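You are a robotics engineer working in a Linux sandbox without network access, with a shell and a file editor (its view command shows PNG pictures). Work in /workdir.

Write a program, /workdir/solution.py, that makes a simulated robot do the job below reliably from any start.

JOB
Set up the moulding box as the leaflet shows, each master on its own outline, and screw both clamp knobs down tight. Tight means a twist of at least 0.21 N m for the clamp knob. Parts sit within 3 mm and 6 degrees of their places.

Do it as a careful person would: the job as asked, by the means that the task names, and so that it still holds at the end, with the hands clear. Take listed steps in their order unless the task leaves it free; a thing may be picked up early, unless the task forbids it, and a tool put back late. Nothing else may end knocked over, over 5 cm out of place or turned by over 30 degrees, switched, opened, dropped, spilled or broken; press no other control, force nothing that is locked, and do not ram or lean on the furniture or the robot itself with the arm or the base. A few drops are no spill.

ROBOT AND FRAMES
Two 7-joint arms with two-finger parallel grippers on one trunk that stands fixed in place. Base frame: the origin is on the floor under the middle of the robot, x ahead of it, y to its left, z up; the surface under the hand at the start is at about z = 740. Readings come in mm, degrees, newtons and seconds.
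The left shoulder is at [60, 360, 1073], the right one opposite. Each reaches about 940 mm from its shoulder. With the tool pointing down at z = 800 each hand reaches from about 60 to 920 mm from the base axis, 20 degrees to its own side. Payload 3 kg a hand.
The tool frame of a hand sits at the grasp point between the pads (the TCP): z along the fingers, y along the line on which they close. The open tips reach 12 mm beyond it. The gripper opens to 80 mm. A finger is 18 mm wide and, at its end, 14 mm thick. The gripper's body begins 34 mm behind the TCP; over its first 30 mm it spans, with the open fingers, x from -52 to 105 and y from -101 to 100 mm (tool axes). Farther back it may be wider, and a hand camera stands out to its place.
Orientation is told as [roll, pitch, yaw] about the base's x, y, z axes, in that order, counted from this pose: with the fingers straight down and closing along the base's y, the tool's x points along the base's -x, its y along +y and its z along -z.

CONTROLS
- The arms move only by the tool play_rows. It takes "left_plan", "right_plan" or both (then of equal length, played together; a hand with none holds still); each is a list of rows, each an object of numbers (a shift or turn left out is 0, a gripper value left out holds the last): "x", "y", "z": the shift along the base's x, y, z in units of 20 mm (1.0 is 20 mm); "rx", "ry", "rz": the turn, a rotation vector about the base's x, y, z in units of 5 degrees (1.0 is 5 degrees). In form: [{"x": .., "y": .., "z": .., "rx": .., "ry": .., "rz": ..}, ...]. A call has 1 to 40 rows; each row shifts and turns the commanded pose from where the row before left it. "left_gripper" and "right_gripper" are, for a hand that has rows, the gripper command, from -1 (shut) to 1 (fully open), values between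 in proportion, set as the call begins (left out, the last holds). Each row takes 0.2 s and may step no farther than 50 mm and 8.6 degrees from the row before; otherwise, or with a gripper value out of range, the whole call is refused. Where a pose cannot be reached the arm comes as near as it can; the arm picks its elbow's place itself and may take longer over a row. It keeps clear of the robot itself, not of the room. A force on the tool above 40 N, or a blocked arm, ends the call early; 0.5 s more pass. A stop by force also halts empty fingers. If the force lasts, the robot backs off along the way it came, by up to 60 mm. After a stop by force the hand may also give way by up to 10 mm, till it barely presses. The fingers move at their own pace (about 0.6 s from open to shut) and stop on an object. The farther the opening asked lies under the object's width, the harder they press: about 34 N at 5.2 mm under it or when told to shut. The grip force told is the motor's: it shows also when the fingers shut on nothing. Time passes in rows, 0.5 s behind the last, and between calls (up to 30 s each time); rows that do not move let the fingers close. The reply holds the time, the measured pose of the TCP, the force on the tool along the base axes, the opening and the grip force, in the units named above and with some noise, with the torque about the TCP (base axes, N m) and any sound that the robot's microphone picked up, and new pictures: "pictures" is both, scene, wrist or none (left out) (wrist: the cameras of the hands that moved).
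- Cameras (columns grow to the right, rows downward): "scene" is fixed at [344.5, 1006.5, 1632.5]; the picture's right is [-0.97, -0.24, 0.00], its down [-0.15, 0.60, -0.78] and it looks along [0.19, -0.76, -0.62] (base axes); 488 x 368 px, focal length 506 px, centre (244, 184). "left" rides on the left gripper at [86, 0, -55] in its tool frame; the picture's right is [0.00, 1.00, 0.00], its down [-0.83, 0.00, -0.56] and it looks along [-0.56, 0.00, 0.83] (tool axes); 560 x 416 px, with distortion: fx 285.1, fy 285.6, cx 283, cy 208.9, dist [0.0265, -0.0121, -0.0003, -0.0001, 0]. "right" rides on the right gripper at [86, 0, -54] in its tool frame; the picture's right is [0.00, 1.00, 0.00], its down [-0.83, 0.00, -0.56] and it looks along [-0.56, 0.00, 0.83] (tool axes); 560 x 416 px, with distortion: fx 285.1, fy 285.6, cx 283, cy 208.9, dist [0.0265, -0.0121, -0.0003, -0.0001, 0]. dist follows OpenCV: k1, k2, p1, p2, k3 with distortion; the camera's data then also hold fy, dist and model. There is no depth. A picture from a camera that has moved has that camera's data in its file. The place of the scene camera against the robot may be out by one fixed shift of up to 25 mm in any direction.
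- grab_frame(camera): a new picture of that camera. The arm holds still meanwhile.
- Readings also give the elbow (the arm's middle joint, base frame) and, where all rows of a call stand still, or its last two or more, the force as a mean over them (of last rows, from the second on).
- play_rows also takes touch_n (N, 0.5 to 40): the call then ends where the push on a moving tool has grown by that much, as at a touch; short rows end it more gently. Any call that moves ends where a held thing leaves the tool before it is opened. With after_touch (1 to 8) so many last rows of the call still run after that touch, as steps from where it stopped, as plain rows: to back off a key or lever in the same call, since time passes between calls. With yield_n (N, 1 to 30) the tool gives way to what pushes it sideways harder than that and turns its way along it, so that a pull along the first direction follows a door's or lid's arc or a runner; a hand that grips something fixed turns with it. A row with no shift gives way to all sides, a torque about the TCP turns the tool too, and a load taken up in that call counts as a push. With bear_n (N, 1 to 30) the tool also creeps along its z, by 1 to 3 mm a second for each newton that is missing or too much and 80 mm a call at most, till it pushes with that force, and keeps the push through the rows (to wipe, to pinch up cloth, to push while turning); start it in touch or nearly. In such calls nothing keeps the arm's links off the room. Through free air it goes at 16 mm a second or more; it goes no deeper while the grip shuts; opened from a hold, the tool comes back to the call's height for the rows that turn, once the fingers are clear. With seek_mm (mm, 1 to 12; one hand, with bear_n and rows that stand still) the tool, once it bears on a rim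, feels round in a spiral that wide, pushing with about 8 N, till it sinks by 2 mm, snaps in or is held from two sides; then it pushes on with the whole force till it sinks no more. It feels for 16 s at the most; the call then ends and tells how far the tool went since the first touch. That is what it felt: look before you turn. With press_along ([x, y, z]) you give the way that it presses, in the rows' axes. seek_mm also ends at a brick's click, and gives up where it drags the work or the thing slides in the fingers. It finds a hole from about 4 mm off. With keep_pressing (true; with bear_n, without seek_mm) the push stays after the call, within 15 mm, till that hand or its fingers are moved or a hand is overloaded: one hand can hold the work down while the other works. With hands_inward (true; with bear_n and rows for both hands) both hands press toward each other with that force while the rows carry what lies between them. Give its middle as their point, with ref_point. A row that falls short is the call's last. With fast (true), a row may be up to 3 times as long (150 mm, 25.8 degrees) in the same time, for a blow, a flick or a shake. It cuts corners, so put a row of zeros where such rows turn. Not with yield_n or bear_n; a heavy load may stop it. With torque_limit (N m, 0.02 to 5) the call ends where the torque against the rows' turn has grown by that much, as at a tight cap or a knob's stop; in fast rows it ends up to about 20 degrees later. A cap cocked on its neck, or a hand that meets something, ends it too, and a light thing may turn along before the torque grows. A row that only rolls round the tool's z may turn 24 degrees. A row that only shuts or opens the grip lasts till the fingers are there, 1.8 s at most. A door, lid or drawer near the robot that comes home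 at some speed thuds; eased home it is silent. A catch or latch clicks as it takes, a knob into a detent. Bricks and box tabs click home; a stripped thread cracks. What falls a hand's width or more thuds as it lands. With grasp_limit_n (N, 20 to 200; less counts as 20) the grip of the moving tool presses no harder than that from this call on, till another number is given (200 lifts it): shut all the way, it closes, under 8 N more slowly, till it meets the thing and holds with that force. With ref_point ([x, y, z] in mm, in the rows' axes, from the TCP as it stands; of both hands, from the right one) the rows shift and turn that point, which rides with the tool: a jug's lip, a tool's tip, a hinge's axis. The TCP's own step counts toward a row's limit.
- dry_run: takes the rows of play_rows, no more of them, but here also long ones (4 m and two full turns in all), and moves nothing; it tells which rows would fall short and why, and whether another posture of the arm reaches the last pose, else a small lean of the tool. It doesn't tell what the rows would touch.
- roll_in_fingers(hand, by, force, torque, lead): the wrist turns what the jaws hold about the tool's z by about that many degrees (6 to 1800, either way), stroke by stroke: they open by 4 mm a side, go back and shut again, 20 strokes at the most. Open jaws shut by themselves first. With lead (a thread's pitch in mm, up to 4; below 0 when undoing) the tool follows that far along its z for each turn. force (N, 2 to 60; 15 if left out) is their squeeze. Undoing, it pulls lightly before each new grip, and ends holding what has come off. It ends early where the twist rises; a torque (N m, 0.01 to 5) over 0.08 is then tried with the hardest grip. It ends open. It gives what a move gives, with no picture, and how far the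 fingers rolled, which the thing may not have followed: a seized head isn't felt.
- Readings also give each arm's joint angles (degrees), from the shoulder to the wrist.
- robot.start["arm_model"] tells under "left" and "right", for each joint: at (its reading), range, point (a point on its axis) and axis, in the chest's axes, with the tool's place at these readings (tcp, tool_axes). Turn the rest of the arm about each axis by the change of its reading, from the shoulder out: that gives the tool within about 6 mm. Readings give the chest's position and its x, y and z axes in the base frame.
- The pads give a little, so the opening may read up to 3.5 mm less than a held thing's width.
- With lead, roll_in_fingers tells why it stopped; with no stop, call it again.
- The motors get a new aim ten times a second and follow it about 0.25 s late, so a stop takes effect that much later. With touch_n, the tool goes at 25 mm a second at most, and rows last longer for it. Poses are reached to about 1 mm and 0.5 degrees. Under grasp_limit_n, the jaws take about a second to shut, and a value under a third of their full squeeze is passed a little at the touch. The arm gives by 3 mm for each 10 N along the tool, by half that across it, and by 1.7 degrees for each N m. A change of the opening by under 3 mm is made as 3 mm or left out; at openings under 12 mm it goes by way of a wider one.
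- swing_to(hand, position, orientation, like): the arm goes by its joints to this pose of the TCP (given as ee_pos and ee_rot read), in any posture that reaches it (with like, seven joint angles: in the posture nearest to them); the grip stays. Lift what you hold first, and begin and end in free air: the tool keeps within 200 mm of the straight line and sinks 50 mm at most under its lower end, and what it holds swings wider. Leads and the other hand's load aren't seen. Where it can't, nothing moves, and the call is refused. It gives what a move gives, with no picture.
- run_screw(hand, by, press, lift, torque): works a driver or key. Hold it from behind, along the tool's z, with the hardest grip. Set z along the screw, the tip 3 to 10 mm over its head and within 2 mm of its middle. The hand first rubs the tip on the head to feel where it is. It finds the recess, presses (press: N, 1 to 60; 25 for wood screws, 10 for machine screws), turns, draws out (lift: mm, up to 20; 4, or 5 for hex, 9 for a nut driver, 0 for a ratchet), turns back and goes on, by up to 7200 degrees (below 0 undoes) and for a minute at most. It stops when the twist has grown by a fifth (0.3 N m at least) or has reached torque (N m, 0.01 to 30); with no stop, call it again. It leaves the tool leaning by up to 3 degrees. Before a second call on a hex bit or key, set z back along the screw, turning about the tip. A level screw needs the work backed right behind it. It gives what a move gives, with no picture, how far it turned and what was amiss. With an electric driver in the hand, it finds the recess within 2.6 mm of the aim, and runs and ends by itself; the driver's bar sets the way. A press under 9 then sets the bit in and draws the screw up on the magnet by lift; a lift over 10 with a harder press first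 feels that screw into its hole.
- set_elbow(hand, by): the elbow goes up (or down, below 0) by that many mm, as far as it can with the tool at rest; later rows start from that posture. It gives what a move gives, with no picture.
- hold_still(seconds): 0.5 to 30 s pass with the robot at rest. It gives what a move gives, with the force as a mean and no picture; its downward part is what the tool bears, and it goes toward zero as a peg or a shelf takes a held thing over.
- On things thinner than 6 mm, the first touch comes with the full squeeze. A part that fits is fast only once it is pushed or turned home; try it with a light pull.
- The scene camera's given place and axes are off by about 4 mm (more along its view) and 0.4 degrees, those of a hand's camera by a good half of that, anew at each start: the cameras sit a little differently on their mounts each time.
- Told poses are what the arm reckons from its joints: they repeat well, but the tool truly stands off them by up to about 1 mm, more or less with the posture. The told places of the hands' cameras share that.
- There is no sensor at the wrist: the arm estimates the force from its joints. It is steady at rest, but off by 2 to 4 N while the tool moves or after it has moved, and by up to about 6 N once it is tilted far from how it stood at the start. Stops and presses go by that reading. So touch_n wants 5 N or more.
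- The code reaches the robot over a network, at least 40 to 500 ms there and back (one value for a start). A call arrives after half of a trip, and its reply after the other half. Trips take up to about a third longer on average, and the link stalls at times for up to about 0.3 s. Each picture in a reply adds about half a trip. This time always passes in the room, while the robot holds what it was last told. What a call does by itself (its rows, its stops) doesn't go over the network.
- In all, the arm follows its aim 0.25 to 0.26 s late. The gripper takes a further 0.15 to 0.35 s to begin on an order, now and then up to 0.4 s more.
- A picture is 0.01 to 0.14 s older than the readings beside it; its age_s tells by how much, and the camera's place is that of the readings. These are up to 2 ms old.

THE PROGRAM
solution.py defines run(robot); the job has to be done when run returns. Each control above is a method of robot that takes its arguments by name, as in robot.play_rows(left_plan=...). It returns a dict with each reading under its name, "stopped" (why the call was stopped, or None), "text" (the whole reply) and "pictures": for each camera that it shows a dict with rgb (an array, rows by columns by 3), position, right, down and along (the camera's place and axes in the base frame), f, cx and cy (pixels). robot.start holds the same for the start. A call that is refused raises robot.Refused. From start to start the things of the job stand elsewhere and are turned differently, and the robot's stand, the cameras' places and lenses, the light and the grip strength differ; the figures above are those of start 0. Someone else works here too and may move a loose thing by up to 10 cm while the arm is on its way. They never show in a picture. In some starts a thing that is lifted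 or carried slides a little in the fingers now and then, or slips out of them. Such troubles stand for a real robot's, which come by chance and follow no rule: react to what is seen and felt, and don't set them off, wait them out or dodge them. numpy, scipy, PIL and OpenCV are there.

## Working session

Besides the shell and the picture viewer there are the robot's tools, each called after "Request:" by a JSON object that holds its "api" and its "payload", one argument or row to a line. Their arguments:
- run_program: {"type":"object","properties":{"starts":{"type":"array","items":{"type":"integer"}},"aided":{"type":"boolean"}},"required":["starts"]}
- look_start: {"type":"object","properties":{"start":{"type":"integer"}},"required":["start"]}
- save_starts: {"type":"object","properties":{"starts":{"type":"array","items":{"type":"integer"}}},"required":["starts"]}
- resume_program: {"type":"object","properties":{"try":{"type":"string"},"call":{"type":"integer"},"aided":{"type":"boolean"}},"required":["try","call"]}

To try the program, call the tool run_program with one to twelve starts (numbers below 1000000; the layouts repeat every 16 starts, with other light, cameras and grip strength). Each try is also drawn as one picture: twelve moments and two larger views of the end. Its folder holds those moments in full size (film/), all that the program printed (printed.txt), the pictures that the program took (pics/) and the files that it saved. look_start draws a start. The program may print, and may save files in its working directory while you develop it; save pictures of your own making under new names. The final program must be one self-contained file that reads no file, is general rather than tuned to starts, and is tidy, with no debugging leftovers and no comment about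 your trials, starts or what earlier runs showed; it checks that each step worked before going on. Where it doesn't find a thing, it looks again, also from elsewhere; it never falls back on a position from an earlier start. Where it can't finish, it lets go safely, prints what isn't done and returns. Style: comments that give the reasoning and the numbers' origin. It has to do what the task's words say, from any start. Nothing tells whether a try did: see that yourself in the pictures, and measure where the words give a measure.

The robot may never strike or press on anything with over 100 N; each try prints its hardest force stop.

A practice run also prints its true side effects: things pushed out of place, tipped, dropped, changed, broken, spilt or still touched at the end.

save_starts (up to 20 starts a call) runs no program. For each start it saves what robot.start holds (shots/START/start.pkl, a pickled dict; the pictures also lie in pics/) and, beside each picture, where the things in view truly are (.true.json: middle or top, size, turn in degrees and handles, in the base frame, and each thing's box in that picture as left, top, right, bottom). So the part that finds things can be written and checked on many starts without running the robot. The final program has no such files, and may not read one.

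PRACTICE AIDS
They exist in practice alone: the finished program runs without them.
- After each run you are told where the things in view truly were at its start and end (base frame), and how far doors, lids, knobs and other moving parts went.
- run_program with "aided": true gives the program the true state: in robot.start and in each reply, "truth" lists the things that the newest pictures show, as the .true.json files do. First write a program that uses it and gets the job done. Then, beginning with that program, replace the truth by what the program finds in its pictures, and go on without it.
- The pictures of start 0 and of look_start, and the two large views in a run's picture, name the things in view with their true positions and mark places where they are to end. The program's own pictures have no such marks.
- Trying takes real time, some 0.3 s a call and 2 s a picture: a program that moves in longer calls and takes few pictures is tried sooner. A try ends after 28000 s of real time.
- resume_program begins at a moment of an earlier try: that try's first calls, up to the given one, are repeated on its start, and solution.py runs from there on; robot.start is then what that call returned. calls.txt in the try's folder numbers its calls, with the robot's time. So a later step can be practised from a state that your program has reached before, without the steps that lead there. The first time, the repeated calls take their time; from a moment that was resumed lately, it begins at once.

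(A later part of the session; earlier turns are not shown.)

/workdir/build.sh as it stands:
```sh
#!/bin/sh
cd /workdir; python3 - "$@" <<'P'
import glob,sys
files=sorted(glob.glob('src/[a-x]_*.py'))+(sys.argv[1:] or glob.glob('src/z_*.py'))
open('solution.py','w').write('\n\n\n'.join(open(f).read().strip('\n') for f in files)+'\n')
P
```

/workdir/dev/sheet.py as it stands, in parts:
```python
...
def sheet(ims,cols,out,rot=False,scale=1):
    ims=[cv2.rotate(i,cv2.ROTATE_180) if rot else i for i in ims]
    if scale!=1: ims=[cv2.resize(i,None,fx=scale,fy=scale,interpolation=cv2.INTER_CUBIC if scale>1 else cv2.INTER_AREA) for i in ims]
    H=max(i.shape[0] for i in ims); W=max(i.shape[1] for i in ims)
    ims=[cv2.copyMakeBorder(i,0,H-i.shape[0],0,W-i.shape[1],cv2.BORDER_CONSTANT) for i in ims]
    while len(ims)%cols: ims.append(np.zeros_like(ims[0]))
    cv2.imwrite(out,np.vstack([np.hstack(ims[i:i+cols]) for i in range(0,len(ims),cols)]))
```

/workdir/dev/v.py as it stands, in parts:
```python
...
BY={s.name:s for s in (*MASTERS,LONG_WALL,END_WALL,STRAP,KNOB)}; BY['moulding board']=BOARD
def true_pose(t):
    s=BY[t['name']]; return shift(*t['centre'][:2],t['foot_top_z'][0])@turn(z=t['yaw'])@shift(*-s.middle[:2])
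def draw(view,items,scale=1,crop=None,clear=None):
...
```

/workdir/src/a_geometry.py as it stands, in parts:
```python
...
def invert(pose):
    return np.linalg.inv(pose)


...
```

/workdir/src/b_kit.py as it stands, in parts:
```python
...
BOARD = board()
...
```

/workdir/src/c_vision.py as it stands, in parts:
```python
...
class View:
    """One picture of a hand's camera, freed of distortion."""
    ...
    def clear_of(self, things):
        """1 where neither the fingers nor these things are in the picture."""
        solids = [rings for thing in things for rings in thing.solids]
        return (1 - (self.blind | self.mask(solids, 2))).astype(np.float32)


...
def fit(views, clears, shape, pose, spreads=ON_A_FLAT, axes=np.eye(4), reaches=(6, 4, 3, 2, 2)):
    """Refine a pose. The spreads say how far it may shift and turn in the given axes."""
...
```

```bash
cd /workdir; cat src/e_planning.py src/f_job.py src/z_main.py
```

```text
# ---------------------------------------------------------------- planning

Grasp = namedtuple("Grasp", "pose width cost")  # the TCP's pose in the part's frame
Plan = namedtuple("Plan", "cost arm grasp goal")
HOVER = 55.0  # from this high over a grasp, the camera has the part in mid-picture
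WIDER_TO_TAKE, WIDER_TO_LEAVE = 14.0, 7.0


def hand_boxes(opening):
    """The hand as boxes (x0, x1, y0, y1, z0, z1) in the tool frame, from pictures of it."""
    boxes = [(-23, 23, -102, 102, -45, -34), (-30, 30, -103, 103, -112, -45),  # body
             (-53, -28, -20, 20, -83, -43), (28, 80, -7, 7, -100, -68),  # plug, camera's stalk
             (75, 108, -20, 20, -85, -47), (100, 117, -20, 20, -80, -56),  # camera
             (-48, 48, -103, 98, -155, -112), (-55, 55, -55, 55, -290, -155)]  # wrist
    for inner, outer, z0, z1 in ((0, 14, -7, 12), (2, 21, -17, -7), (8, 27, -34, -17)):
        boxes += [(-10, 10, opening / 2 + inner, opening / 2 + outer, z0, z1),
                  (-10, 10, -opening / 2 - outer, -opening / 2 - inner, z0, z1)]
    return np.array(boxes, float).reshape(-1, 3, 2)


def box_distance(points, boxes):
    """The least distance from any of the points to any of the boxes."""
    if len(points) == 0:
        return np.inf
    outside = np.maximum(boxes[:, None, :, 0] - points, points - boxes[:, None, :, 1])
    return float(np.sqrt((np.maximum(outside, 0) ** 2).sum(2).min()))


def bounds(shape):
    return np.stack([shape.corners.min(0), shape.corners.max(0)], 1)[None]


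def lowest(pose, opening, load=None):
    """The height of the lowest point of the hand and of its load."""
    height = pose[2, 3] + (hand_boxes(opening) * pose[2, :3, None]).min(2).sum(1).min()
    if load:
        height = min(height, moved(pose @ load.pose, load.shape.corners)[:, 2].min())
    return height


class Room:
    """The things that the hand has to keep clear of, as a cloud of points."""

    def __init__(self, things):
        self.points = np.vstack([moved(thing.pose, thing.shape.skin) for thing in things])

    def clearance(self, arm, pose, opening, load=None):
        """The gap between these things and the hand with its load, up to 30 mm."""
        points = self.points[self.points[:, 2] > lowest(pose, opening, load) - 30]
        points = points[np.abs(points[:, :2] - pose[:2, 3]).max(1) < 330]
        gap = min(30, box_distance(moved(invert(pose), points), hand_boxes(opening)))
        if len(points):  # the wrist's housing is a ball of some 65 mm
            gap = min(gap, np.linalg.norm(points - arm.wrist(pose), axis=1).min() - 65)
        if load:
            gap = min(gap, box_distance(moved(invert(pose @ load.pose), points),
                                        bounds(load.shape)))
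        return gap

    def access(self, arm, pose, opening):
        """What it costs to come straight down to a pose and to leave it; inf if it can't be."""
        column = [shift(z=height) @ pose for height in (0, 20, HOVER, 90)]
        if not all(map(arm.reaches, column)) or lowest(pose, opening) < TABLE + 1:
            return np.inf
        gap = min(self.clearance(arm, at, opening) for at in column)
        if gap < 1.2:
            return np.inf
        return (10 / gap + 40 / arm.slack(pose) + (arm.twist(pose) / 130) ** 4
                + 4 * ramp(self.clearance(arm, column[-1], opening), 20, 5))

    def route(self, arm, goal):
        """Corners of a free way to the goal: up, across and down.

        It runs as low as it safely can, but always higher than a standing
        wall, as loose things may have been moved. Where the leaflet is in the
        way, it draws back toward the shoulder first.
        """
        def drawn_back(pose, by):
            inward = (arm.shoulder - pose[:3, 3]) * (1, 1, 0)
            return shift(*inward * min(by / length(inward), 0.35)) @ pose

        ends = (arm.aim, goal)
        needed = min(10, *(self.clearance(arm, at, arm.opening, arm.load) - 1 for at in
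                           (shift(z=HOVER) @ end for end in ends)))
        for back, level in itertools.product((0, 70, 150, 240), (56, 76, 96, 120, 170)):
            high = [shift(z=max(0, TABLE + level - lowest(end, arm.opening, arm.load))) @ end
                    for end in ends]
            across = [high[0], *(drawn_back(at, back) for at in high if back), high[1]]
            way = itertools.chain(*(arm.line(a, b, 15) for a, b in zip(across, across[1:])))
            if all(arm.slack(at) > 0.5 and lowest(at, arm.opening, arm.load) > TABLE + 50
                   and self.clearance(arm, at, arm.opening, arm.load) > needed for at in way):
                corners = [*across, goal]
                return [b for a, b in zip([arm.aim] + corners, corners)
                        if not np.allclose(a, b)] or [goal]
        raise Trouble("no free way for the hand")


def span(shape, yaw, x):
    """Where pads that close along y meet the shape, turned by -yaw, when they are at x."""
    points = moved(turn(z=-yaw), shape.edges[0])
    touched = points[np.abs(points[:, 0] - x) < 9, 1]
    return touched.min(), touched.max()


def grasps(shape, only_to_move=False):
    """The ways to take an upright part from above, leaning about the closing line."""
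    # Each spot: the part's turn under the hand, x along the pads, the TCP's height, a cost.
    if shape is LONG_WALL:
        # Taken off its middle, the notch that is nearer to the camera is in the picture.
        spots = [(yaw, x, 36, cost) for yaw in (0, 180) for x, cost in ((-25, 0), (-45, 2))]
    elif shape is END_WALL:
        # Off its middle and high up, or the hand would meet the stud beside it.
        spots = [(yaw, x, z, abs(x) / 50 + z / 10 - 4)
                 for yaw in (0, 180) for x in (0, -20, 20) for z in (40, 43)]
    elif shape is STRAP:
        spots = [(yaw, x * sign, 0, cost) for yaw, sign in ((0, 1), (180, -1))
                 for x, cost in ((2, 0), (-8, 1), (16, 2))]
    elif shape is KNOB:
        spots = [(yaw, 0, 15, 0) for yaw in range(0, 360, 60)]
    else:
        # Across, as the neighbours on the board leave no room for fingers between them.
        spots = [(yaw, 0, 14, 0) for yaw in (0, 180)]
    leans = (0, 10, -10, 20, -20, 30, -30)
    if only_to_move:
        leans += (25, -25, 35, -35, 40, -40)
        if shape in MASTERS:
            spots += [(yaw, 0, 14, 3 + 2 * (yaw % 90 > 0)) for yaw in range(15, 360, 15)]
        if shape.radius < 30:  # at arm's length every millimetre counts
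            spots += [(yaw, x, z, cost + 3) for yaw, _, z, cost in spots for x in (-7, 7)]
    elif shape is KNOB:
        leans = (0,)  # it is turned about the tool's axis
    found = []
    for yaw, x, z, cost in spots:
        near, far = span(shape, yaw, x)
        for lean in leans:
            # The lowest corner of the pads stays 1.6 mm over the part's underside.
            z_tips = 1.6 + 12 * np.cos(np.radians(lean)) + 10 * np.sin(np.radians(abs(lean)))
            pose = turn(z=yaw) @ shift(x, (near + far) / 2, max(z, z_tips)) @ turn(y=lean) @ DOWN
            found.append(Grasp(pose, far - near, cost + abs(lean) / 5))
    return found


def twins(shape, pose):
    """The poses in which the shape looks the same as in this one."""
    return [pose @ turn(z=yaw) for yaw in range(0, 360, shape.symmetry)]


def takeable(room, arms, thing, ways):
    """The ways in which a thing can be taken where it is, cheapest first."""
    plans = [Plan(grasp.cost + room.access(arm, thing.pose @ grasp.pose,
                                           grasp.width + WIDER_TO_TAKE), arm, grasp, None)
             for arm in arms for grasp in ways]
    return sorted((plan for plan in plans if plan.cost < np.inf), key=lambda plan: plan.cost)


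def cheapest(room, takes, goals):
    """The best of these takes with which the thing can also be left at one of the goals."""
    best = None
    for take, goal in itertools.product(takes, goals):
        if best and take.cost >= best.cost:
            break
        cost = take.cost + room.access(take.arm, goal @ take.grasp.pose,
                                       take.grasp.width + WIDER_TO_LEAVE)
        if cost < (best.cost if best else np.inf):
            best = take._replace(cost=cost, goal=goal)
    return best
# ---------------------------------------------------------------- the job

# A place on the board; `entry` is how far over it the part first meets the board's features.
Seat = namedtuple("Seat", "shape pose entry")
ENDS = (np.eye(4), turn(z=180))
STEPS = (  # in the leaflet's order
    [Seat(shape, shift(x, 0, BOARD_TOP), 5) for shape, x in zip(MASTERS, KEY_X.values())],
    [Seat(LONG_WALL, end @ shift(0, LONG_GROOVE_Y, GROOVE_FLOOR), 6) for end in ENDS],
    [Seat(END_WALL, end @ shift(END_GROOVE_X, 0, GROOVE_FLOOR) @ turn(z=90), WALL_HEIGHT)
     for end in ENDS],
    [Seat(STRAP, end @ shift(STUD_X - STRAP_HOLE_X, 0, HEEL_TOP), STUD_TOP - HEEL_TOP)
     for end in ENDS],
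    [Seat(KNOB, end @ shift(STUD_X, 0, HEEL_TOP + 10), STUD_TOP - HEEL_TOP - 10)
     for end in ENDS])
WORKTOP = (340, 1020, -540, 740)  # x and y of all that the arms can get at
ON_TABLE = shift(z=TABLE)
FOUND = 0.4  # right poses score 0.55 and more, wrong ones under 0.35


def overlap(a, b):
    """Whether the middle of either thing lies within the other."""
    return any(box_distance(moved(invert(one.pose), [other.middle]), bounds(one.shape)) < 3
               for one, other in ((a, b), (b, a)))


def around(point, reach):
    return point[0] - reach, point[0] + reach, point[1] - reach, point[1] + reach


class Job:
    def __init__(self, robot):
        self.link = Link(robot)
        self.arms = [Arm(self.link, hand) for hand in ("left", "right")]
        self.board = self.leaflet = None
        self.loose = []  # parts that lie about, where they were last seen
        self.open = [seat for step in STEPS for seat in step]
        self.placed = []  # parts on the board, in the board's frame

    # -- what is where

    def on_board(self):
        return [Thing(thing.shape, self.board @ thing.pose)
                for thing in [Thing(POSTS, np.eye(4)), *self.placed]]

    def fixtures(self):
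        things = [Thing(LEAFLET, self.leaflet)] if self.leaflet is not None else []
        if self.board is not None:
            things += [Thing(BOARD, self.board), *self.on_board()]
        return things

    def room(self, but=None):
        return Room(self.fixtures() + [thing for thing in self.loose if thing is not but])

    def travel(self, arm, goal):
        if not arm.move(*self.room().route(arm, goal), step=30 if arm.load else 42):
            raise Trouble("the arm did not get where it was sent")

    def home(self, arm):
        return tool_pose((440, 100 + 400 * arm.side, TABLE + 270), 0)

    def make_way(self, arm):
        """Send the other arm home."""
        for other in self.arms:
            if other is not arm and not np.allclose(other.aim, self.home(other), atol=5):
                self.travel(other, self.home(other))

    def overview(self):
        """Pictures of the whole table, from over the leaflet's height."""
        views = []
        for arm in self.arms:
            arm.grip(80)
            for x, y in ((660, 310), (430, 310)):
                goal = tool_pose((x, 70 + y * arm.side, TABLE + 280), 0)
                arm.move(*self.room().route(arm, goal)) if self.fixtures() else arm.move(goal)
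                views.append(arm.view())
        return views

    def find_board(self, views):
        clears = [view.clear_of([]) for view in views]
        fits = [fit(views, clears, BOARD, pose, reaches=(10, 6, 4, 3, 2))
                for pose in footprint_peaks(views, clears, BOARD, ON_TABLE, WORKTOP, 4, 6)]
        best = max(fits, key=lambda found: found.score, default=None)
        if not best or best.score < FOUND:
            raise Trouble("the board is not to be seen")
        self.board = best.pose

    def find_leaflet(self, views):
        pose = leaflet_guess(views)
        self.leaflet = fit(views, [view.clear_of([]) for view in views], LEAFLET, pose,
                           reaches=(10, 6, 4, 3)).pose

    def calibrate(self, arm):
        """Find the camera's true place on the hand, from the board seen from three sides."""
        self.make_way(arm)
        views, middle = [], self.board[:3, 3]
        for side in (-80, 0, 80):
            yaw = arm.bearing(middle) + side
            for back in range(0, 300, 30):
                spot = middle + (0, 0, 175) + moved(turn(z=yaw), (-40, 0, 0)) \
                    - moved(turn(z=arm.bearing(middle)), (back, 0, 0))
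                goal = tool_pose(spot, yaw)
                if arm.slack(goal) > 15 and self.room().clearance(arm, goal, 80) > 25:
                    break
            self.travel(arm, goal)
            views.append(arm.view())

        def arrange(unknowns, view):
            return (shift(*unknowns[:2]) @ self.board @ turn(z=unknowns[2]),
                    view.camera @ nudge(unknowns[3:]))

        clears = [view.clear_of(self.on_board()) for view in views]
        unknowns = align(views, clears, BOARD, arrange,
                         (9, 9, 9, 1.5, 1.5, 2.5, 0.25, 0.25, 0.25), (8, 5, 3, 2, 2))
        self.board, arm.fix = arrange(unknowns, views[0])[0], nudge(unknowns[3:])
        for view in views:
            view.camera = view.camera @ arm.fix
        print("calibrated", arm.hand, unknowns.round(2), judge(views, clears, BOARD, self.board)[1:])
        return views

    def search(self, views, shapes, window, cell):
        """The best matches for these shapes (one entry for each wanted), none on another."""
        clears = [view.clear_of(self.fixtures()) for view in views]
        fits = [(shape, fit(views, clears, shape, pose)) for shape in dict.fromkeys(shapes)
                for pose in footprint_peaks(views, clears, shape, ON_TABLE, window, cell, 10)]
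        wanted, things = list(shapes), []
        for shape, found in sorted(fits, key=lambda entry: -entry[1].score):
            thing = Thing(shape, found.pose)
            if (found.score > FOUND and shape in wanted
                    and not any(overlap(thing, other) for other in things)):
                wanted.remove(shape)
                things.append(thing)
                print("  found", shape.name, thing.middle.round(1), round(heading(thing.pose), 1), round(found.score, 2))
        return things

    def survey(self, views=()):
        views = [*views, *self.overview()]
        self.loose = self.search(views, [seat.shape for seat in self.open], WORKTOP, 2)

    def look_round(self):
        views = [arm.view(self.link.robot.start["pictures"][arm.hand]) for arm in self.arms]
        views += self.overview()
        self.find_board(views)
        self.find_leaflet(views)
        views = [view for arm in self.arms for view in self.calibrate(arm)]
        self.survey(views)

    # -- handling

    def look_at_load(self, arm, view, spreads):
        load = arm.load
        found = fit([view], [view.clear_of([])], load.shape, view.tool @ load.pose, spreads,
                    view.tool, (12, 8, 5, 3, 2, 2))
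        change = invert(view.tool) @ found.pose
        print("  in hand", (change[:3, 3] - load.pose[:3, 3]).round(2), turn_between(load.pose, change).round(2),
              round(found.score, 2), round(found.seen, 2), arm.opening)
        return change

    def take(self, thing, plan):
        arm, grasp = plan.arm, plan.grasp
        self.make_way(arm)
        self.travel(arm, shift(z=HOVER) @ thing.pose @ grasp.pose)
        arm.grip(grasp.width + WIDER_TO_TAKE)
        view = arm.view()
        found = fit([view], [view.clear_of([])], thing.shape, thing.pose, reaches=(10, 6, 4, 3, 2, 2))
        print("take", thing.shape.name, arm.hand, "cost", round(plan.cost, 1), (found.pose[:3, 3] - thing.pose[:3, 3]).round(1), found[1:])
        if found.score < FOUND:
            raise Trouble(f"the {thing.shape.name} is no longer where it was")
        thing.pose = found.pose
        at = thing.pose @ grasp.pose
        arm.move(shift(z=35) @ at)
        if not arm.move(at, step=5, touch_n=8):
            arm.move(shift(z=HOVER) @ at)
            raise Trouble(f"the fingers met something at the {thing.shape.name}")
        arm.grip(0)
        print("  width", arm.opening, "for", round(grasp.width, 1), arm.reading("grasp_force"))
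        self.loose.remove(thing)
        view = arm.view()
        found = fit([view], [view.clear_of([])], thing.shape, thing.pose, reaches=(12, 8, 5, 3, 2, 2))
        print("  gripped", (invert(thing.pose) @ found.pose)[:3, 3].round(2), turn_between(thing.pose, found.pose).round(2), found[1:])
        arm.load = Thing(thing.shape, invert(view.tool) @ found.pose)
        self.look_at_load(arm, view, (3, 1, 3, 1, 4, 2))
        arm.move(shift(z=30) @ at, step=10)
        self.look_at_load(arm, arm.view(), (3, 1, 3, 1, 4, 2))

    def place(self, arm, seat, goal):
        on_board = invert(self.board) @ goal
        over = shift(z=max(seat.entry + 15, 70))
        self.travel(arm, over @ goal @ invert(arm.load.pose))
        view = arm.view()
        held = self.look_at_load(arm, view, (3, 1, 3, 1, 4, 2))
        if length(held[:3, 3] - arm.load.pose[:3, 3]) > 2 or length(turn_between(held, arm.load.pose)) > 2.5:
            arm.load.pose = held
        clear = view.clear_of([*self.on_board(), Thing(seat.shape, view.tool @ arm.load.pose)])
        found = fit([view], [clear], BOARD, self.board, (1, 1, 0.5, 0.01, 0.01, 0.2))
        print("  board", (invert(self.board) @ found.pose)[:3, 3].round(2), turn_between(self.board, found.pose).round(2), found[1:])
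        at = found.pose @ on_board @ invert(arm.load.pose)
        arm.move(shift(z=seat.entry + 12) @ at, step=15)
        arm.move(shift(z=seat.entry + 5) @ at, step=3)
        self.look_at_load(arm, arm.view(), (3, 1, 3, 1, 4, 2))
        print("  off aim", (arm.pose[:3, 3] - arm.aim[:3, 3]).round(2), turn_between(arm.aim, arm.pose).round(2))
        arm.aim = arm.pose
        arm.move(shift(z=seat.entry + 2) @ at, step=1.5)
        arm.move(shift(z=-4) @ at, step=1.2, touch_n=8)
        print("  stopped", self.link.readings["stopped"], (arm.pose[:3, 3] - at[:3, 3]).round(2), arm.reading("ft_force"), arm.reading("ft_torque"))
        self.look_at_load(arm, arm.view(), (3, 1, 3, 1, 4, 2))
        if seat.shape is KNOB:
            for _ in range(4):
                reply = self.link.call("roll_in_fingers", hand=arm.hand, by=1800, torque=0.3, lead=1.25, force=20)
                print(reply["text"])
                print("  rolled", (arm.pose[:3, 3] - at[:3, 3]).round(2))
                arm.view()
                if arm.pose[2, 3] - at[2, 3] < 1:
                    break
            arm.aim = arm.pose
        else:
            arm.grip(arm.opening + WIDER_TO_LEAVE + 2)
        arm.load = None
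        arm.move(shift(z=HOVER + 15) @ arm.pose, step=12)
        view = arm.view()
        check = fit([view], [view.clear_of([])], seat.shape, found.pose @ on_board, (2, 2, 2, 2, 2, 3), found.pose)
        print("  placed", (invert(found.pose @ on_board) @ check.pose)[:3, 3].round(2), turn_between(found.pose @ on_board, check.pose).round(2), check[1:])
        self.placed.append(Thing(seat.shape, on_board))
        self.open = [other for other in self.open if other is not seat]

    def fill(self, seat):
        plans = []
        for thing in self.loose:
            if thing.shape is seat.shape:
                room = self.room(but=thing)
                plan = cheapest(room, takeable(room, self.arms, thing, grasps(thing.shape)),
                                twins(seat.shape, self.board @ seat.pose))
                if plan:
                    plans.append((plan, thing))
        plan, thing = min(plans, key=lambda entry: entry[0].cost)
        self.take(thing, plan)
        self.place(plan.arm, seat, plan.goal)

    def do(self):
        self.look_round()
        for step in STEPS:
            for seat in step:
                for _ in range(3):
                    try:
                        self.fill(seat)
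                        break
                    except Trouble as trouble:
                        print("trouble:", trouble)
                        self.survey()
        for arm in self.arms:
            self.travel(arm, self.home(arm))
def run(robot):
    Job(robot).do()
```

```bash
cd /workdir; cat dev/v.py dev/t8.py dev/tail.py dev/sheet.py; ls runs; ls start0 start0/pics
```

```text
import sys,pickle,json,time; sys.path.insert(0,'/workdir'); sys.path.insert(0,'/workdir/dev')
from solution import *
from sheet import sheet
def told(p):
    u,_,v=np.linalg.svd(np.array([p['right'],p['down'],p['along']]).T); T=np.eye(4); T[:3,:3]=u@v; T[:3,3]=p['position']; return T
DOWN_=np.diag([-1.,1,-1,1])
def mkview(p,ee=None,w=80,fix=np.eye(4)):
    if ee is None: ee=p['ee']
    T=np.eye(4); T[:3,3]=ee[0]; T[:3,:3]=ee[1]
    return View(p,told(p)@fix,T,w)
def startviews(s):
    d=pickle.load(open(f'/workdir/shots/{s}/start.pkl','rb'))
    return [mkview(d[h],(d[h+'_ee_pos'],(turn(*d[h+'_ee_rot'])@DOWN_)[:3,:3])) for h in('left','right')]
def truth(s):
    T={}
    for c in ['scene','left','right']:
        for t in json.load(open(f'/workdir/shots/{s}/pics/000_{c}.true.json'))['things']: T[(t['name'],tuple(t['centre']))]=t
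    return list(T.values())
BY={s.name:s for s in (*MASTERS,LONG_WALL,END_WALL,STRAP,KNOB)}; BY['moulding board']=BOARD
def true_pose(t):
    s=BY[t['name']]; return shift(*t['centre'][:2],t['foot_top_z'][0])@turn(z=t['yaw'])@shift(*-s.middle[:2])
def draw(view,items,scale=1,crop=None,clear=None):
    im=cv2.resize(view.image.astype(np.uint8)[:,:,::-1],None,fx=scale,fy=scale,interpolation=cv2.INTER_CUBIC)
    if clear is not None: im[cv2.resize(clear,None,fx=scale,fy=scale)<.5]//=2
    for shape,pose in items:
        pts=contour(view,shape,pose)[0]
        if shape.paint: pts=np.vstack([pts,shape.paint[0]])
        for u in (view.pixels(moved(pose,pts))+.5)*scale:
            if 0<=u[0]<im.shape[1] and 0<=u[1]<im.shape[0]: im[int(u[1]),int(u[0])]=(0,255,0)
    if crop is not None:
        c=((view.pixels(crop[0])+.5)*scale).astype(int); w=int(crop[1]*scale); im=cv2.copyMakeBorder(im,w,w,w,w,0); c=np.clip(c,0,[im.shape[1]-2*w,im.shape[0]-2*w]); im=im[c[1]:c[1]+2*w,c[0]:c[0]+2*w]
    return im
def show(T): return '[%.1f %.1f %.1f] rpy [%.1f %.1f %.1f]'%(*T[:3,3],*Rotation.from_matrix(T[:3,:3]).as_euler('xyz',degrees=True))
from v import *
class L: pass
for s in range(0,16):
    V=startviews(s); T=truth(s); t=time.time()
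    j=Job.__new__(Job); j.board=j.leaflet=None; j.placed=[]
    try: j.find_board(V)
    except Trouble: pass
    t1=time.time()-t; j.find_leaflet(V)
    print(s,j.board is not None and show(j.board),[(t['centre'],t['yaw']) for t in T if t['name'] in('moulding board','leaflet')],show(j.leaflet),judge(V,[v.clear_of([]) for v in V],LEAFLET,j.leaflet)[1:],round(t1,1),round(time.time()-t,1))
def run(robot):
    import pickle, time, traceback
    np.set_printoptions(suppress=True, linewidth=200, legacy="1.25")
    log = []
    plain = Arm.view
    def view(self, picture=None):
        if picture is None:
            picture = self.link.call("grab_frame", camera=self.hand)["pictures"][self.hand]
        v = plain(self, picture)
        import sys
        entry = dict(picture); entry["rgb"] = cv2.imencode(".png", picture["rgb"])[1]
        log.append(dict(pic=entry, hand=self.hand, camera=v.camera, tool=v.tool, opening=self.opening, fix=self.fix, by=sys._getframe(1).f_code.co_name,
                        load=self.load and (self.load.shape.name, self.load.pose.copy()), board=job.board, leaflet=job.leaflet, t=self.link.readings["t"],
                        placed=[(t.shape.name, t.pose) for t in job.placed], loose=[(t.shape.name, t.pose) for t in job.loose], truth=self.link.readings.get("truth")))
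        print("      [pic %d t=%.0f]" % (len(log) - 1, self.link.readings["t"]))
        return v
    Arm.view = view
    job = Job(robot)
    t0 = time.time()
    try:
        job.do()
    finally:
        pickle.dump(log, open("log.pkl", "wb"))
        print("\n" * 3 + " " * 3000 + "real %.0f cpu %.0f" % (time.time() - t0, time.process_time()))
import sys,cv2,numpy as np
def sheet(ims,cols,out,rot=False,scale=1):
    ims=[cv2.rotate(i,cv2.ROTATE_180) if rot else i for i in ims]
    if scale!=1: ims=[cv2.resize(i,None,fx=scale,fy=scale,interpolation=cv2.INTER_CUBIC if scale>1 else cv2.INTER_AREA) for i in ims]
    H=max(i.shape[0] for i in ims); W=max(i.shape[1] for i in ims)
    ims=[cv2.copyMakeBorder(i,0,H-i.shape[0],0,W-i.shape[1],cv2.BORDER_CONSTANT) for i in ims]
    while len(ims)%cols: ims.append(np.zeros_like(ims[0]))
    cv2.imwrite(out,np.vstack([np.hstack(ims[i:i+cols]) for i in range(0,len(ims),cols)]))
002_start1
003_start1
004_start13
005_start13
006_start16
start0:
pics

start0/pics:
000_left.json
000_left.png
000_right.json
000_right.png
000_scene.json
000_scene.png
```

```bash
cd /workdir; sed -i "s/mkview(d\[h\],/mkview(d['pictures'][h],/" dev/v.py; cd dev; python3 t8.py
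```

```text
0 [614.0 -2.7 740.0] rpy [-0.0 -0.0 81.0] [([611.0, 3.0, 782.0], -99.0)] [870.3 84.0 740.0] rpy [-0.0 0.0 -96.5] (0.6126249413783645, np.float64(0.4259850412736942)) 1.6 2.6
1 [654.6 45.2 740.0] rpy [-0.0 0.0 -93.5] [([653.0, 40.0, 782.0], -93.0), ([895.0, 78.0, 873.0], -81.0)] [806.2 59.4 740.0] rpy [-0.0 -0.0 -80.6] (0.6668152209294907, np.float64(0.5386631572779442)) 1.5 2.5
2 [699.9 75.7 740.0] rpy [0.0 -0.0 -90.1] [([698.0, 80.0, 782.0], -90.0)] [887.1 144.4 740.0] rpy [-0.0 -0.0 -88.0] (0.5771658264892583, np.float64(0.4883639363354143)) 1.5 2.6
3 [636.8 174.5 740.0] rpy [0.0 0.0 -117.1] [([635.0, 177.0, 782.0], -117.0), ([923.0, 122.0, 873.0], -100.0)] [833.6 135.6 740.0] rpy [-0.0 -0.0 -100.1] (0.5993748744169045, np.float64(0.7571409260094771)) 1.5 2.6
4 [724.4 140.8 740.0] rpy [-0.0 0.0 -85.4] [([722.0, 141.0, 782.0], -86.0)] [893.7 134.9 740.0] rpy [-0.0 0.0 -91.2] (0.6760443026165416, np.float64(0.8075562769592076)) 1.5 2.6
5 [738.3 43.8 740.0] rpy [-0.0 0.0 88.2] [([737.0, 46.0, 782.0], 88.0)] [911.3 39.0 740.0] rpy [0.0 0.0 -90.1] (0.7527838087802831, np.float64(0.6438406544158777)) 1.5 2.5
6 [688.1 108.3 740.0] rpy [0.0 -0.0 -86.1] [([688.0, 110.0, 782.0], -86.0), ([893.0, 132.0, 873.0], -88.0)] [798.5 128.6 740.0] rpy [-0.0 0.0 -88.8] (0.6846474855647652, np.float64(0.5640807329239655)) 1.4 2.4
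7 [659.4 48.8 740.0] rpy [-0.0 0.0 -93.9] [([659.0, 49.0, 782.0], -93.0)] [869.9 4.0 740.0] rpy [-0.0 -0.0 -91.7] (0.8043011800182034, np.float64(0.4091262509785202)) 1.4 2.4
8 [714.7 -30.6 740.0] rpy [-0.0 0.0 -94.7] [([714.0, -28.0, 782.0], -94.0)] [884.1 -18.0 740.0] rpy [-0.0 0.0 -99.4] (0.5696267713859413, np.float64(0.6012354249550692)) 1.3 2.4
9 [672.6 197.4 740.0] rpy [-0.0 -0.0 85.8] [([671.0, 199.0, 782.0], 86.0)] [902.9 104.6 740.0] rpy [0.0 -0.0 -93.7] (0.8812680966718518, np.float64(0.49967316860744765)) 1.4 2.5
10 [792.1 -112.2 740.0] rpy [0.0 -0.0 93.3] [([792.0, -112.0, 782.0], 93.0)] [945.5 52.5 740.0] rpy [-0.0 0.0 -102.6] (0.8004416024383787, np.float64(0.5287642367248111)) 1.4 2.5
11 [763.5 176.1 740.0] rpy [0.0 -0.0 -90.0] [([764.0, 177.0, 782.0], -90.0)] [942.9 194.8 740.0] rpy [-0.0 -0.0 -86.6] (0.7720434189754225, np.float64(0.5190926956618845)) 1.5 2.5
12 [665.4 87.8 740.0] rpy [0.0 0.0 -101.7] [([664.0, 85.0, 782.0], -102.0)] [864.6 124.1 740.0] rpy [-0.0 0.0 -90.3] (0.7239501665182105, np.float64(0.6353176293575273)) 1.4 2.4
13 [589.6 48.3 740.0] rpy [0.0 -0.0 -90.6] [([593.0, 49.0, 782.0], -91.0), ([891.0, -27.0, 873.0], -97.0)] [795.4 -19.4 740.0] rpy [-0.0 0.0 -97.0] (0.7134122805892369, np.float64(0.6239604068591942)) 1.5 2.5
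14 [603.6 117.1 740.0] rpy [-0.0 -0.0 -89.4] [([606.0, 114.0, 782.0], -89.0), ([948.0, 77.0, 873.0], -94.0)] [853.3 85.3 740.0] rpy [0.0 0.0 -93.8] (0.6602127455232653, np.float64(0.6464474393261906)) 1.4 2.5
15 [656.3 121.8 740.0] rpy [0.0 -0.0 -7.7] [([656.0, 121.0, 782.0], -8.0)] [886.4 156.6 740.0] rpy [0.0 -0.0 -87.6] (0.8039207063512595, np.float64(0.5820804054991916)) 1.4 2.5
```

View /workdir/start0/pics/000_scene.png

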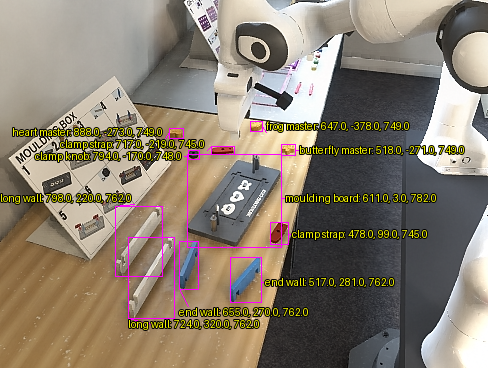

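```bash
cd /workdir; ./build.sh dev/tail.py; python3 -c "import solution"
```

```text
(no output)
```

Request:
{"api": "run_program", "payload": {
  "starts": [6],
  "aided": true
}}

```text
start 6: the program crashed; ended at 54 s after 34 calls; force stops 0; side effects: none; picture: runs/008_start6/film.png
truly, at the start (base frame, mm): moulding board middle [688.0, 110.0, 782.0], turned -86.0 degrees; frog master middle [515.0, -279.0, 749.0], turned 169.0 degrees; heart master middle [468.0, -100.0, 749.0], turned 78.0 degrees; butterfly master middle [650.0, -123.0, 749.0], turned -66.0 degrees; long wall middle [645.0, 428.0, 762.0], turned -79.0 degrees; end wall middle [469.0, 357.0, 762.0], turned -73.0 degrees; clamp strap middle [561.0, -143.0, 745.0], turned 17.0 degrees; long wall middle [744.0, 451.0, 762.0], turned -89.0 degrees; end wall middle [587.0, 359.0, 762.0], turned -104.0 degrees; clamp strap middle [529.0, 41.0, 745.0], turned 144.0 degrees; clamp knob middle [726.0, -192.0, 748.0], turned 56.0 degrees; clamp knob middle [630.0, -250.0, 748.0], turned 168.0 degrees; case lid middle [648.0, -560.0, 770.0], turned -90.0 degrees; leaflet middle [893.0, 132.0, 873.0], turned -88.0 degrees; chubby brush middle [506.0, -590.0, 746.0], turned -92.0 degrees; chubby brush middle [458.0, -590.0, 746.0], turned -87.0 degrees
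truly, at the end (base frame, mm): moulding board middle [688.0, 110.0, 782.0], turned -86.0 degrees; frog master middle [515.0, -279.0, 749.0], turned 169.0 degrees; heart master middle [468.0, -100.0, 749.0], turned 78.0 degrees; butterfly master middle [650.0, -123.0, 749.0], turned -66.0 degrees; long wall middle [645.0, 428.0, 762.0], turned -79.0 degrees; end wall middle [469.0, 357.0, 762.0], turned -73.0 degrees; clamp strap middle [561.0, -143.0, 745.0], turned 17.0 degrees; long wall middle [744.0, 451.0, 762.0], turned -89.0 degrees; end wall middle [587.0, 359.0, 762.0], turned -104.0 degrees; clamp strap middle [529.0, 41.0, 745.0], turned 144.0 degrees; clamp knob middle [726.0, -192.0, 748.0], turned 56.0 degrees; clamp knob middle [630.0, -250.0, 748.0], turned 168.0 degrees; chubby brush middle [458.0, -590.0, 746.0], turned -87.0 degrees; chubby brush middle [506.0, -590.0, 746.0], turned -92.0 degrees
                                                                                                                                                                                                                                                                                                                                                                                                                                                                                                                                                                                                                                                                                                                                                                                                                                                                                                                                                                                                                                                                                                                                                                                                                                                                                                                                                                                                                                                                                                                         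                                                                                                                                                                                                                                                                                                                                                                                                                             real 58 cpu 18
Traceback (most recent call last):
  File "solution.py", line 1121, in run
    job.do()
    ~~~~~~^^
  File "solution.py", line 1092, in do
    self.fill(seat)
    ~~~~~~~~~^^^^^^
  File "solution.py", line 1082, in fill
    plan, thing = min(plans, key=lambda entry: entry[0].cost)
                  ~~~^^^^^^^^^^^^^^^^^^^^^^^^^^^^^^^^^^^^^^^^
ValueError: min() iterable argument is empty
```

```bash
cd /workdir; cut -c1-220 runs/008_start6/printed.txt | head -80; cat runs/008_start6/calls.txt | cut -c1-150 | head -50
```

```text
      [pic 0 t=0]
      [pic 1 t=0]
      [pic 2 t=3]
      [pic 3 t=5]
      [pic 4 t=8]
      [pic 5 t=10]
      [pic 6 t=20]
      [pic 7 t=23]
      [pic 8 t=27]
calibrated left [-0.24  2.51 -0.68  0.53 -0.35  2.78  0.05  0.01 -0.03] (0.9657143387191875, 1.0)
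      [pic 9 t=34]
      [pic 10 t=37]
      [pic 11 t=40]
calibrated right [ 1.57 -1.41 -0.12 -1.83 -0.97  2.86  0.09 -0.01  0.12] (0.8842968280792137, 1.0)
      [pic 12 t=45]
      [pic 13 t=47]
      [pic 14 t=52]
      [pic 15 t=54]
  found long wall [743.8 449.9 762. ] 91.0 0.93
  found heart master [ 468.8 -101.6  748.2] 78.1 0.81
  found clamp strap [ 561.2 -144.2  745. ] 16.0 0.78
  found clamp strap [529.4  40.8 745. ] 144.5 0.77
  found long wall [644.7 427.8 762. ] 100.7 0.75
  found butterfly master [ 650.6 -124.4  748. ] -65.7 0.73
  found clamp knob [ 629.8 -252.1  748.5] -13.7 0.7
  found clamp knob [ 725.6 -194.1  748.5] 51.0 0.68
  found end wall [586.2 358.6 762. ] 76.0 0.56
  found end wall [468.1 356.9 762. ] 107.0 0.43



                                                                                                                                                                                                                            
Traceback (most recent call last):
  File "solution.py", line 1121, in run
    job.do()
    ~~~~~~^^
  File "solution.py", line 1092, in do
    self.fill(seat)
    ~~~~~~~~~^^^^^^
  File "solution.py", line 1082, in fill
    plan, thing = min(plans, key=lambda entry: entry[0].cost)
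                  ~~~^^^^^^^^^^^^^^^^^^^^^^^^^^^^^^^^^^^^^^^^
ValueError: min() iterable argument is empty
1 1.4 s play_rows
2 3.1 s play_rows
3 3.3 s grab_frame
4 5.3 s play_rows
5 5.6 s grab_frame
6 6.6 s play_rows
7 7.9 s play_rows
8 8.1 s grab_frame
9 10.2 s play_rows
10 10.4 s grab_frame
11 16.5 s play_rows
12 20.1 s play_rows
13 20.2 s grab_frame
14 23.3 s play_rows
15 23.5 s grab_frame
16 26.7 s play_rows
17 26.9 s grab_frame
18 31.0 s play_rows
19 34.3 s play_rows
20 34.5 s grab_frame
21 37.3 s play_rows
22 37.5 s grab_frame
23 40.4 s play_rows
24 40.6 s grab_frame
25 42.5 s play_rows
26 44.6 s play_rows
27 44.8 s grab_frame
28 46.8 s play_rows
29 47.0 s grab_frame
30 48.0 s play_rows
31 51.8 s play_rows
32 52.0 s grab_frame
33 54.0 s play_rows
34 54.2 s grab_frame
```

```bash
cd /workdir/dev; cat >> v.py <<'E'
import glob
def load(run):
    d=glob.glob(f'/workdir/runs/{int(run):03d}_*')[0]
    L=pickle.load(open(d+'/log.pkl','rb'))
    for e in L:
        e['pic']['rgb']=cv2.imdecode(e['pic']['rgb'],1)
    return L
def lview(e,fix=None):
    cam=e['camera'] if fix is None else e['camera']@invert(e['fix'])@fix
    return View(e['pic'],cam,e['tool'],e['opening'])
def ltruth(L):
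    T={}
    for e in L:
        tr=e['truth']
        if tr is None: continue
        for t in tr: T[(t['name'],tuple(t['centre']))]=t
    return list(T.values())
E
cat > t9.py <<'E'
from v import *
L=load(8); V=[lview(e) for e in L]
T=[t for t in ltruth(L) if t['name'] in BY]
ims=[draw(v,[(BY[t['name']],true_pose(t)) for t in T]) for v in V[12:16]]
sheet(ims,2,'/tmp/a.png',scale=1.5)
for t in T:
    s=BY[t['name']]
    if s is BOARD: continue
    p=true_pose(t); p[2,3]=740
    print(t['name'],[ '%.2f/%.2f'%fit([v],[v.clear_of([])],s,p)[1:] for v in V[12:16]], fit(V[12:],[v.clear_of([]) for v in V[12:]],s,p)[1:])
E
python3 t9.py
```

```text
frog master ['0.00/0.00', '0.00/0.00', '0.00/0.00', '0.57/1.00'] (0.569400223393268, 1.0)
heart master ['0.00/0.00', '0.00/0.00', '0.00/0.00', '0.81/1.00'] (0.80942139424642, 1.0)
butterfly master ['0.00/0.00', '0.00/0.00', '0.82/1.00', '0.72/1.00'] (0.8239091778565413, 1.0)
long wall ['0.96/1.00', '0.91/1.00', '0.00/0.00', '0.00/0.00'] (0.9547010646396866, 1.0)
end wall ['0.00/0.00', '0.90/1.00', '0.00/0.00', '0.00/0.00'] (0.9009694926235648, 1.0)
clamp strap ['0.00/0.00', '0.00/0.00', '0.83/0.41', '0.88/1.00'] (0.9196402479769424, 1.0)
long wall ['0.94/1.00', '0.90/1.00', '0.00/0.00', '0.00/0.00'] (0.946013000354749, 1.0)
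end wall ['0.92/0.99', '0.90/1.00', '0.00/0.00', '0.00/0.00'] (0.9413126975142906, 1.0)
clamp strap ['0.00/0.00', '0.89/1.00', '0.00/0.00', '0.88/1.00'] (0.8159210709876481, 1.0)
clamp knob ['0.00/0.00', '0.00/0.00', '0.85/1.00', '0.76/1.00'] (0.9127964376289649, 1.0)
clamp knob ['0.00/0.00', '0.00/0.00', '0.57/1.00', '0.86/1.00'] (0.7168382049804737, 1.0)
```

View /tmp/a.png

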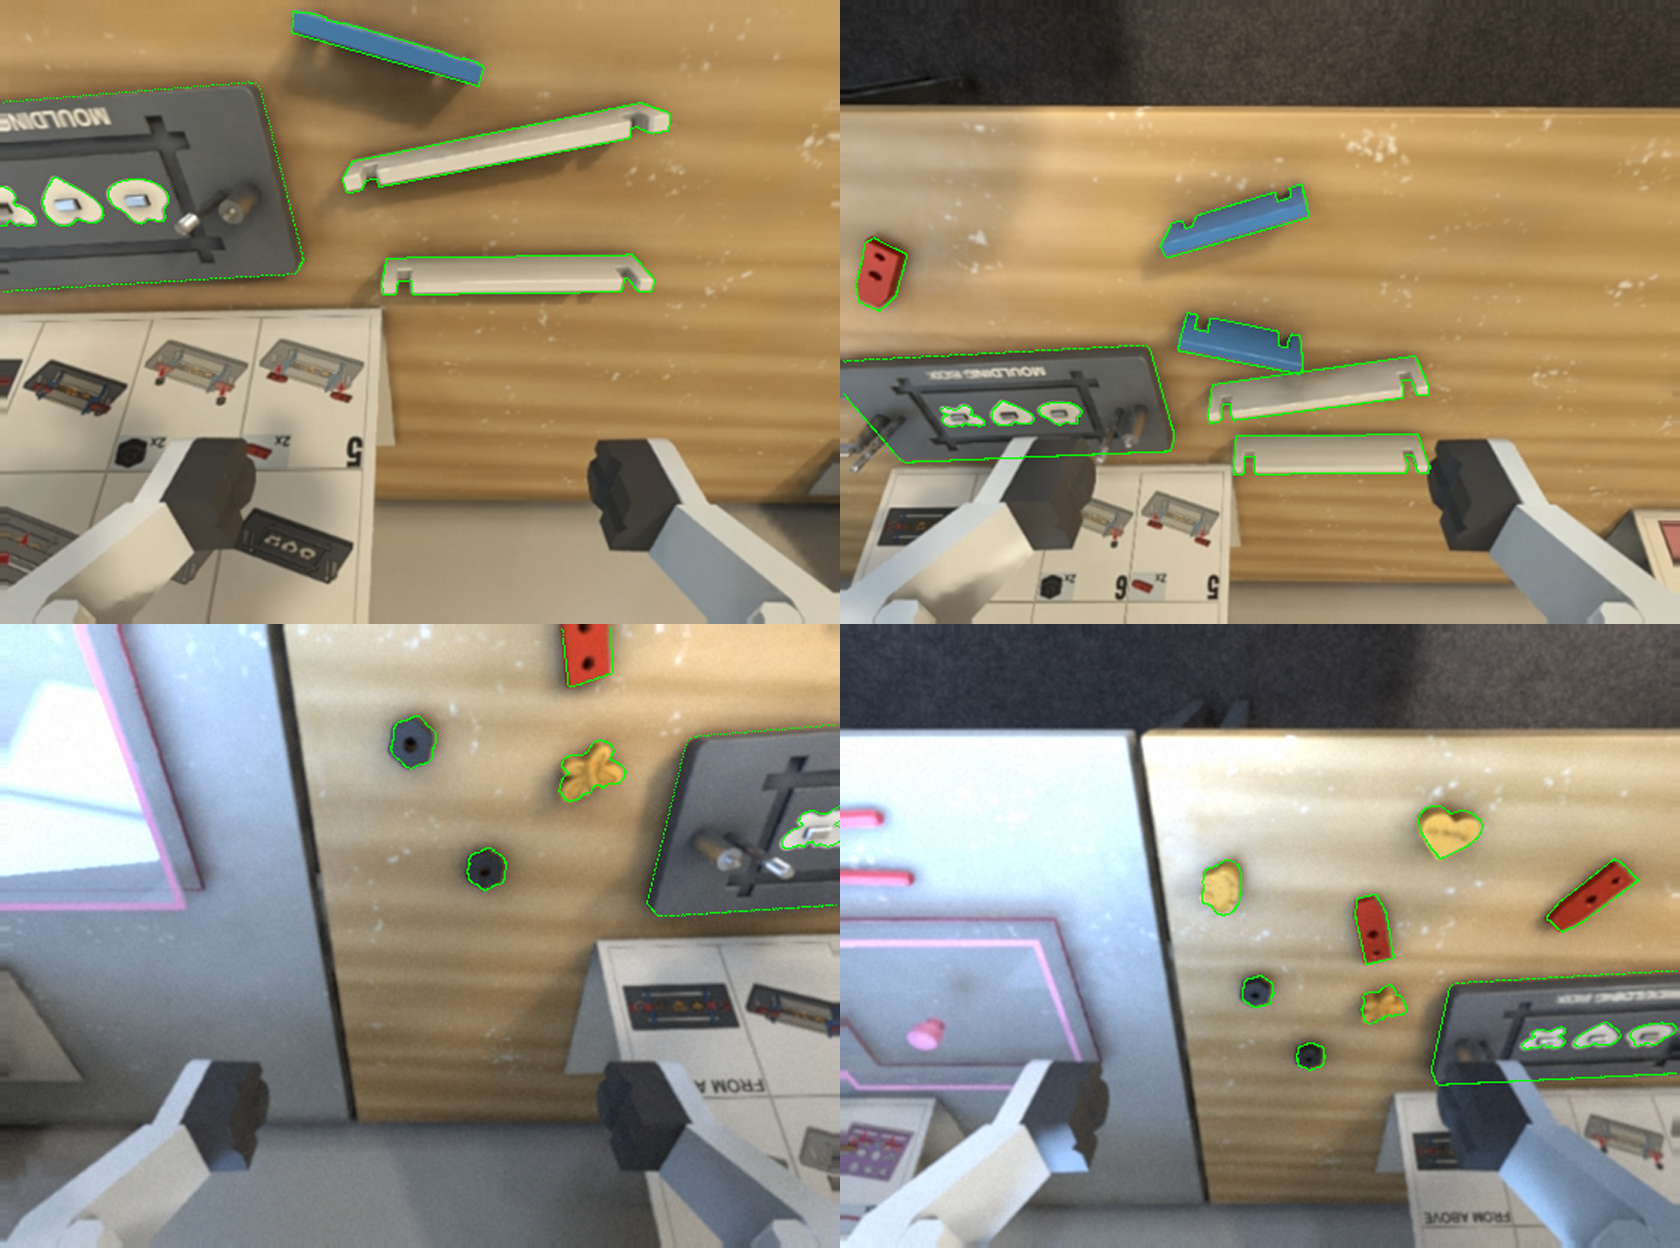

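```bash
cd /workdir/dev; cat > t9.py <<'E'
from v import *
L=load(8); V=[lview(e, L[-1]['fix'] if e['hand']=='right' else L[12]['fix']) for e in L]
T=[t for t in ltruth(L) if t['name'] in BY]
for t in T:
    s=BY[t['name']]
    if s is BOARD: continue
    p=true_pose(t); p[2,3]=740
    print(t['name'],[ '%.2f/%.2f'%fit([v],[v.clear_of([])],s,p)[1:] for v in V[6:16]])
ims=[]
for i in (7,8,11,15):
    v=V[i]
    ims+=[draw(v,[(BY[t['name']],true_pose(t)) for t in T]), cv2.cvtColor((v.colours['ochre']*255).astype(np.uint8),cv2.COLOR_GRAY2BGR), cv2.cvtColor((v.colours['blue']*255).astype(np.uint8),cv2.COLOR_GRAY2BGR)]
sheet(ims,3,'/tmp/a.png',scale=1)
E
python3 t9.py
```

```text
frog master ['0.72/1.00', '0.00/0.00', '0.00/0.00', '0.00/0.00', '0.00/0.00', '0.00/0.00', '0.00/0.00', '0.00/0.00', '0.00/0.00', '0.57/1.00']
heart master ['0.00/0.00', '0.00/0.00', '0.00/0.00', '0.00/0.00', '0.00/0.00', '0.00/0.00', '0.00/0.00', '0.00/0.00', '0.00/0.00', '0.81/1.00']
butterfly master ['0.84/1.00', '0.77/1.00', '0.00/0.00', '0.77/0.95', '0.00/0.00', '0.00/0.00', '0.00/0.00', '0.00/0.00', '0.82/1.00', '0.72/1.00']
long wall ['0.00/0.00', '0.00/0.00', '0.00/0.01', '0.00/0.00', '0.56/0.56', '0.41/0.99', '0.96/1.00', '0.91/1.00', '0.00/0.00', '0.00/0.00']
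end wall ['0.00/0.00', '0.00/0.00', '0.00/0.04', '0.00/0.00', '0.00/0.00', '0.00/0.96', '0.00/0.00', '0.90/1.00', '0.00/0.00', '0.00/0.00']
clamp strap ['0.89/1.00', '0.00/0.00', '0.00/0.00', '0.87/0.86', '0.00/0.00', '0.00/0.00', '0.00/0.00', '0.00/0.00', '0.83/0.41', '0.88/1.00']
long wall ['0.00/0.00', '0.00/0.00', '0.51/0.84', '0.00/0.00', '0.00/0.00', '0.00/0.00', '0.94/1.00', '0.90/1.00', '0.00/0.00', '0.00/0.00']
end wall ['0.00/0.00', '0.00/0.00', '0.51/0.52', '0.00/0.00', '0.13/0.53', '0.55/1.00', '0.92/0.99', '0.90/1.00', '0.00/0.00', '0.00/0.00']
clamp strap ['0.92/1.00', '0.89/0.49', '0.62/0.11', '0.87/1.00', '0.00/0.00', '0.87/1.00', '0.00/0.00', '0.89/1.00', '0.00/0.00', '0.88/1.00']
clamp knob ['0.43/1.00', '0.61/1.00', '0.00/0.00', '0.00/0.00', '0.00/0.00', '0.00/0.00', '0.00/0.00', '0.00/0.00', '0.85/1.00', '0.76/1.00']
clamp knob ['0.47/1.00', '0.00/0.00', '0.00/0.00', '0.75/1.00', '0.00/0.00', '0.00/0.00', '0.00/0.00', '0.00/0.00', '0.57/1.00', '0.86/1.00']
```

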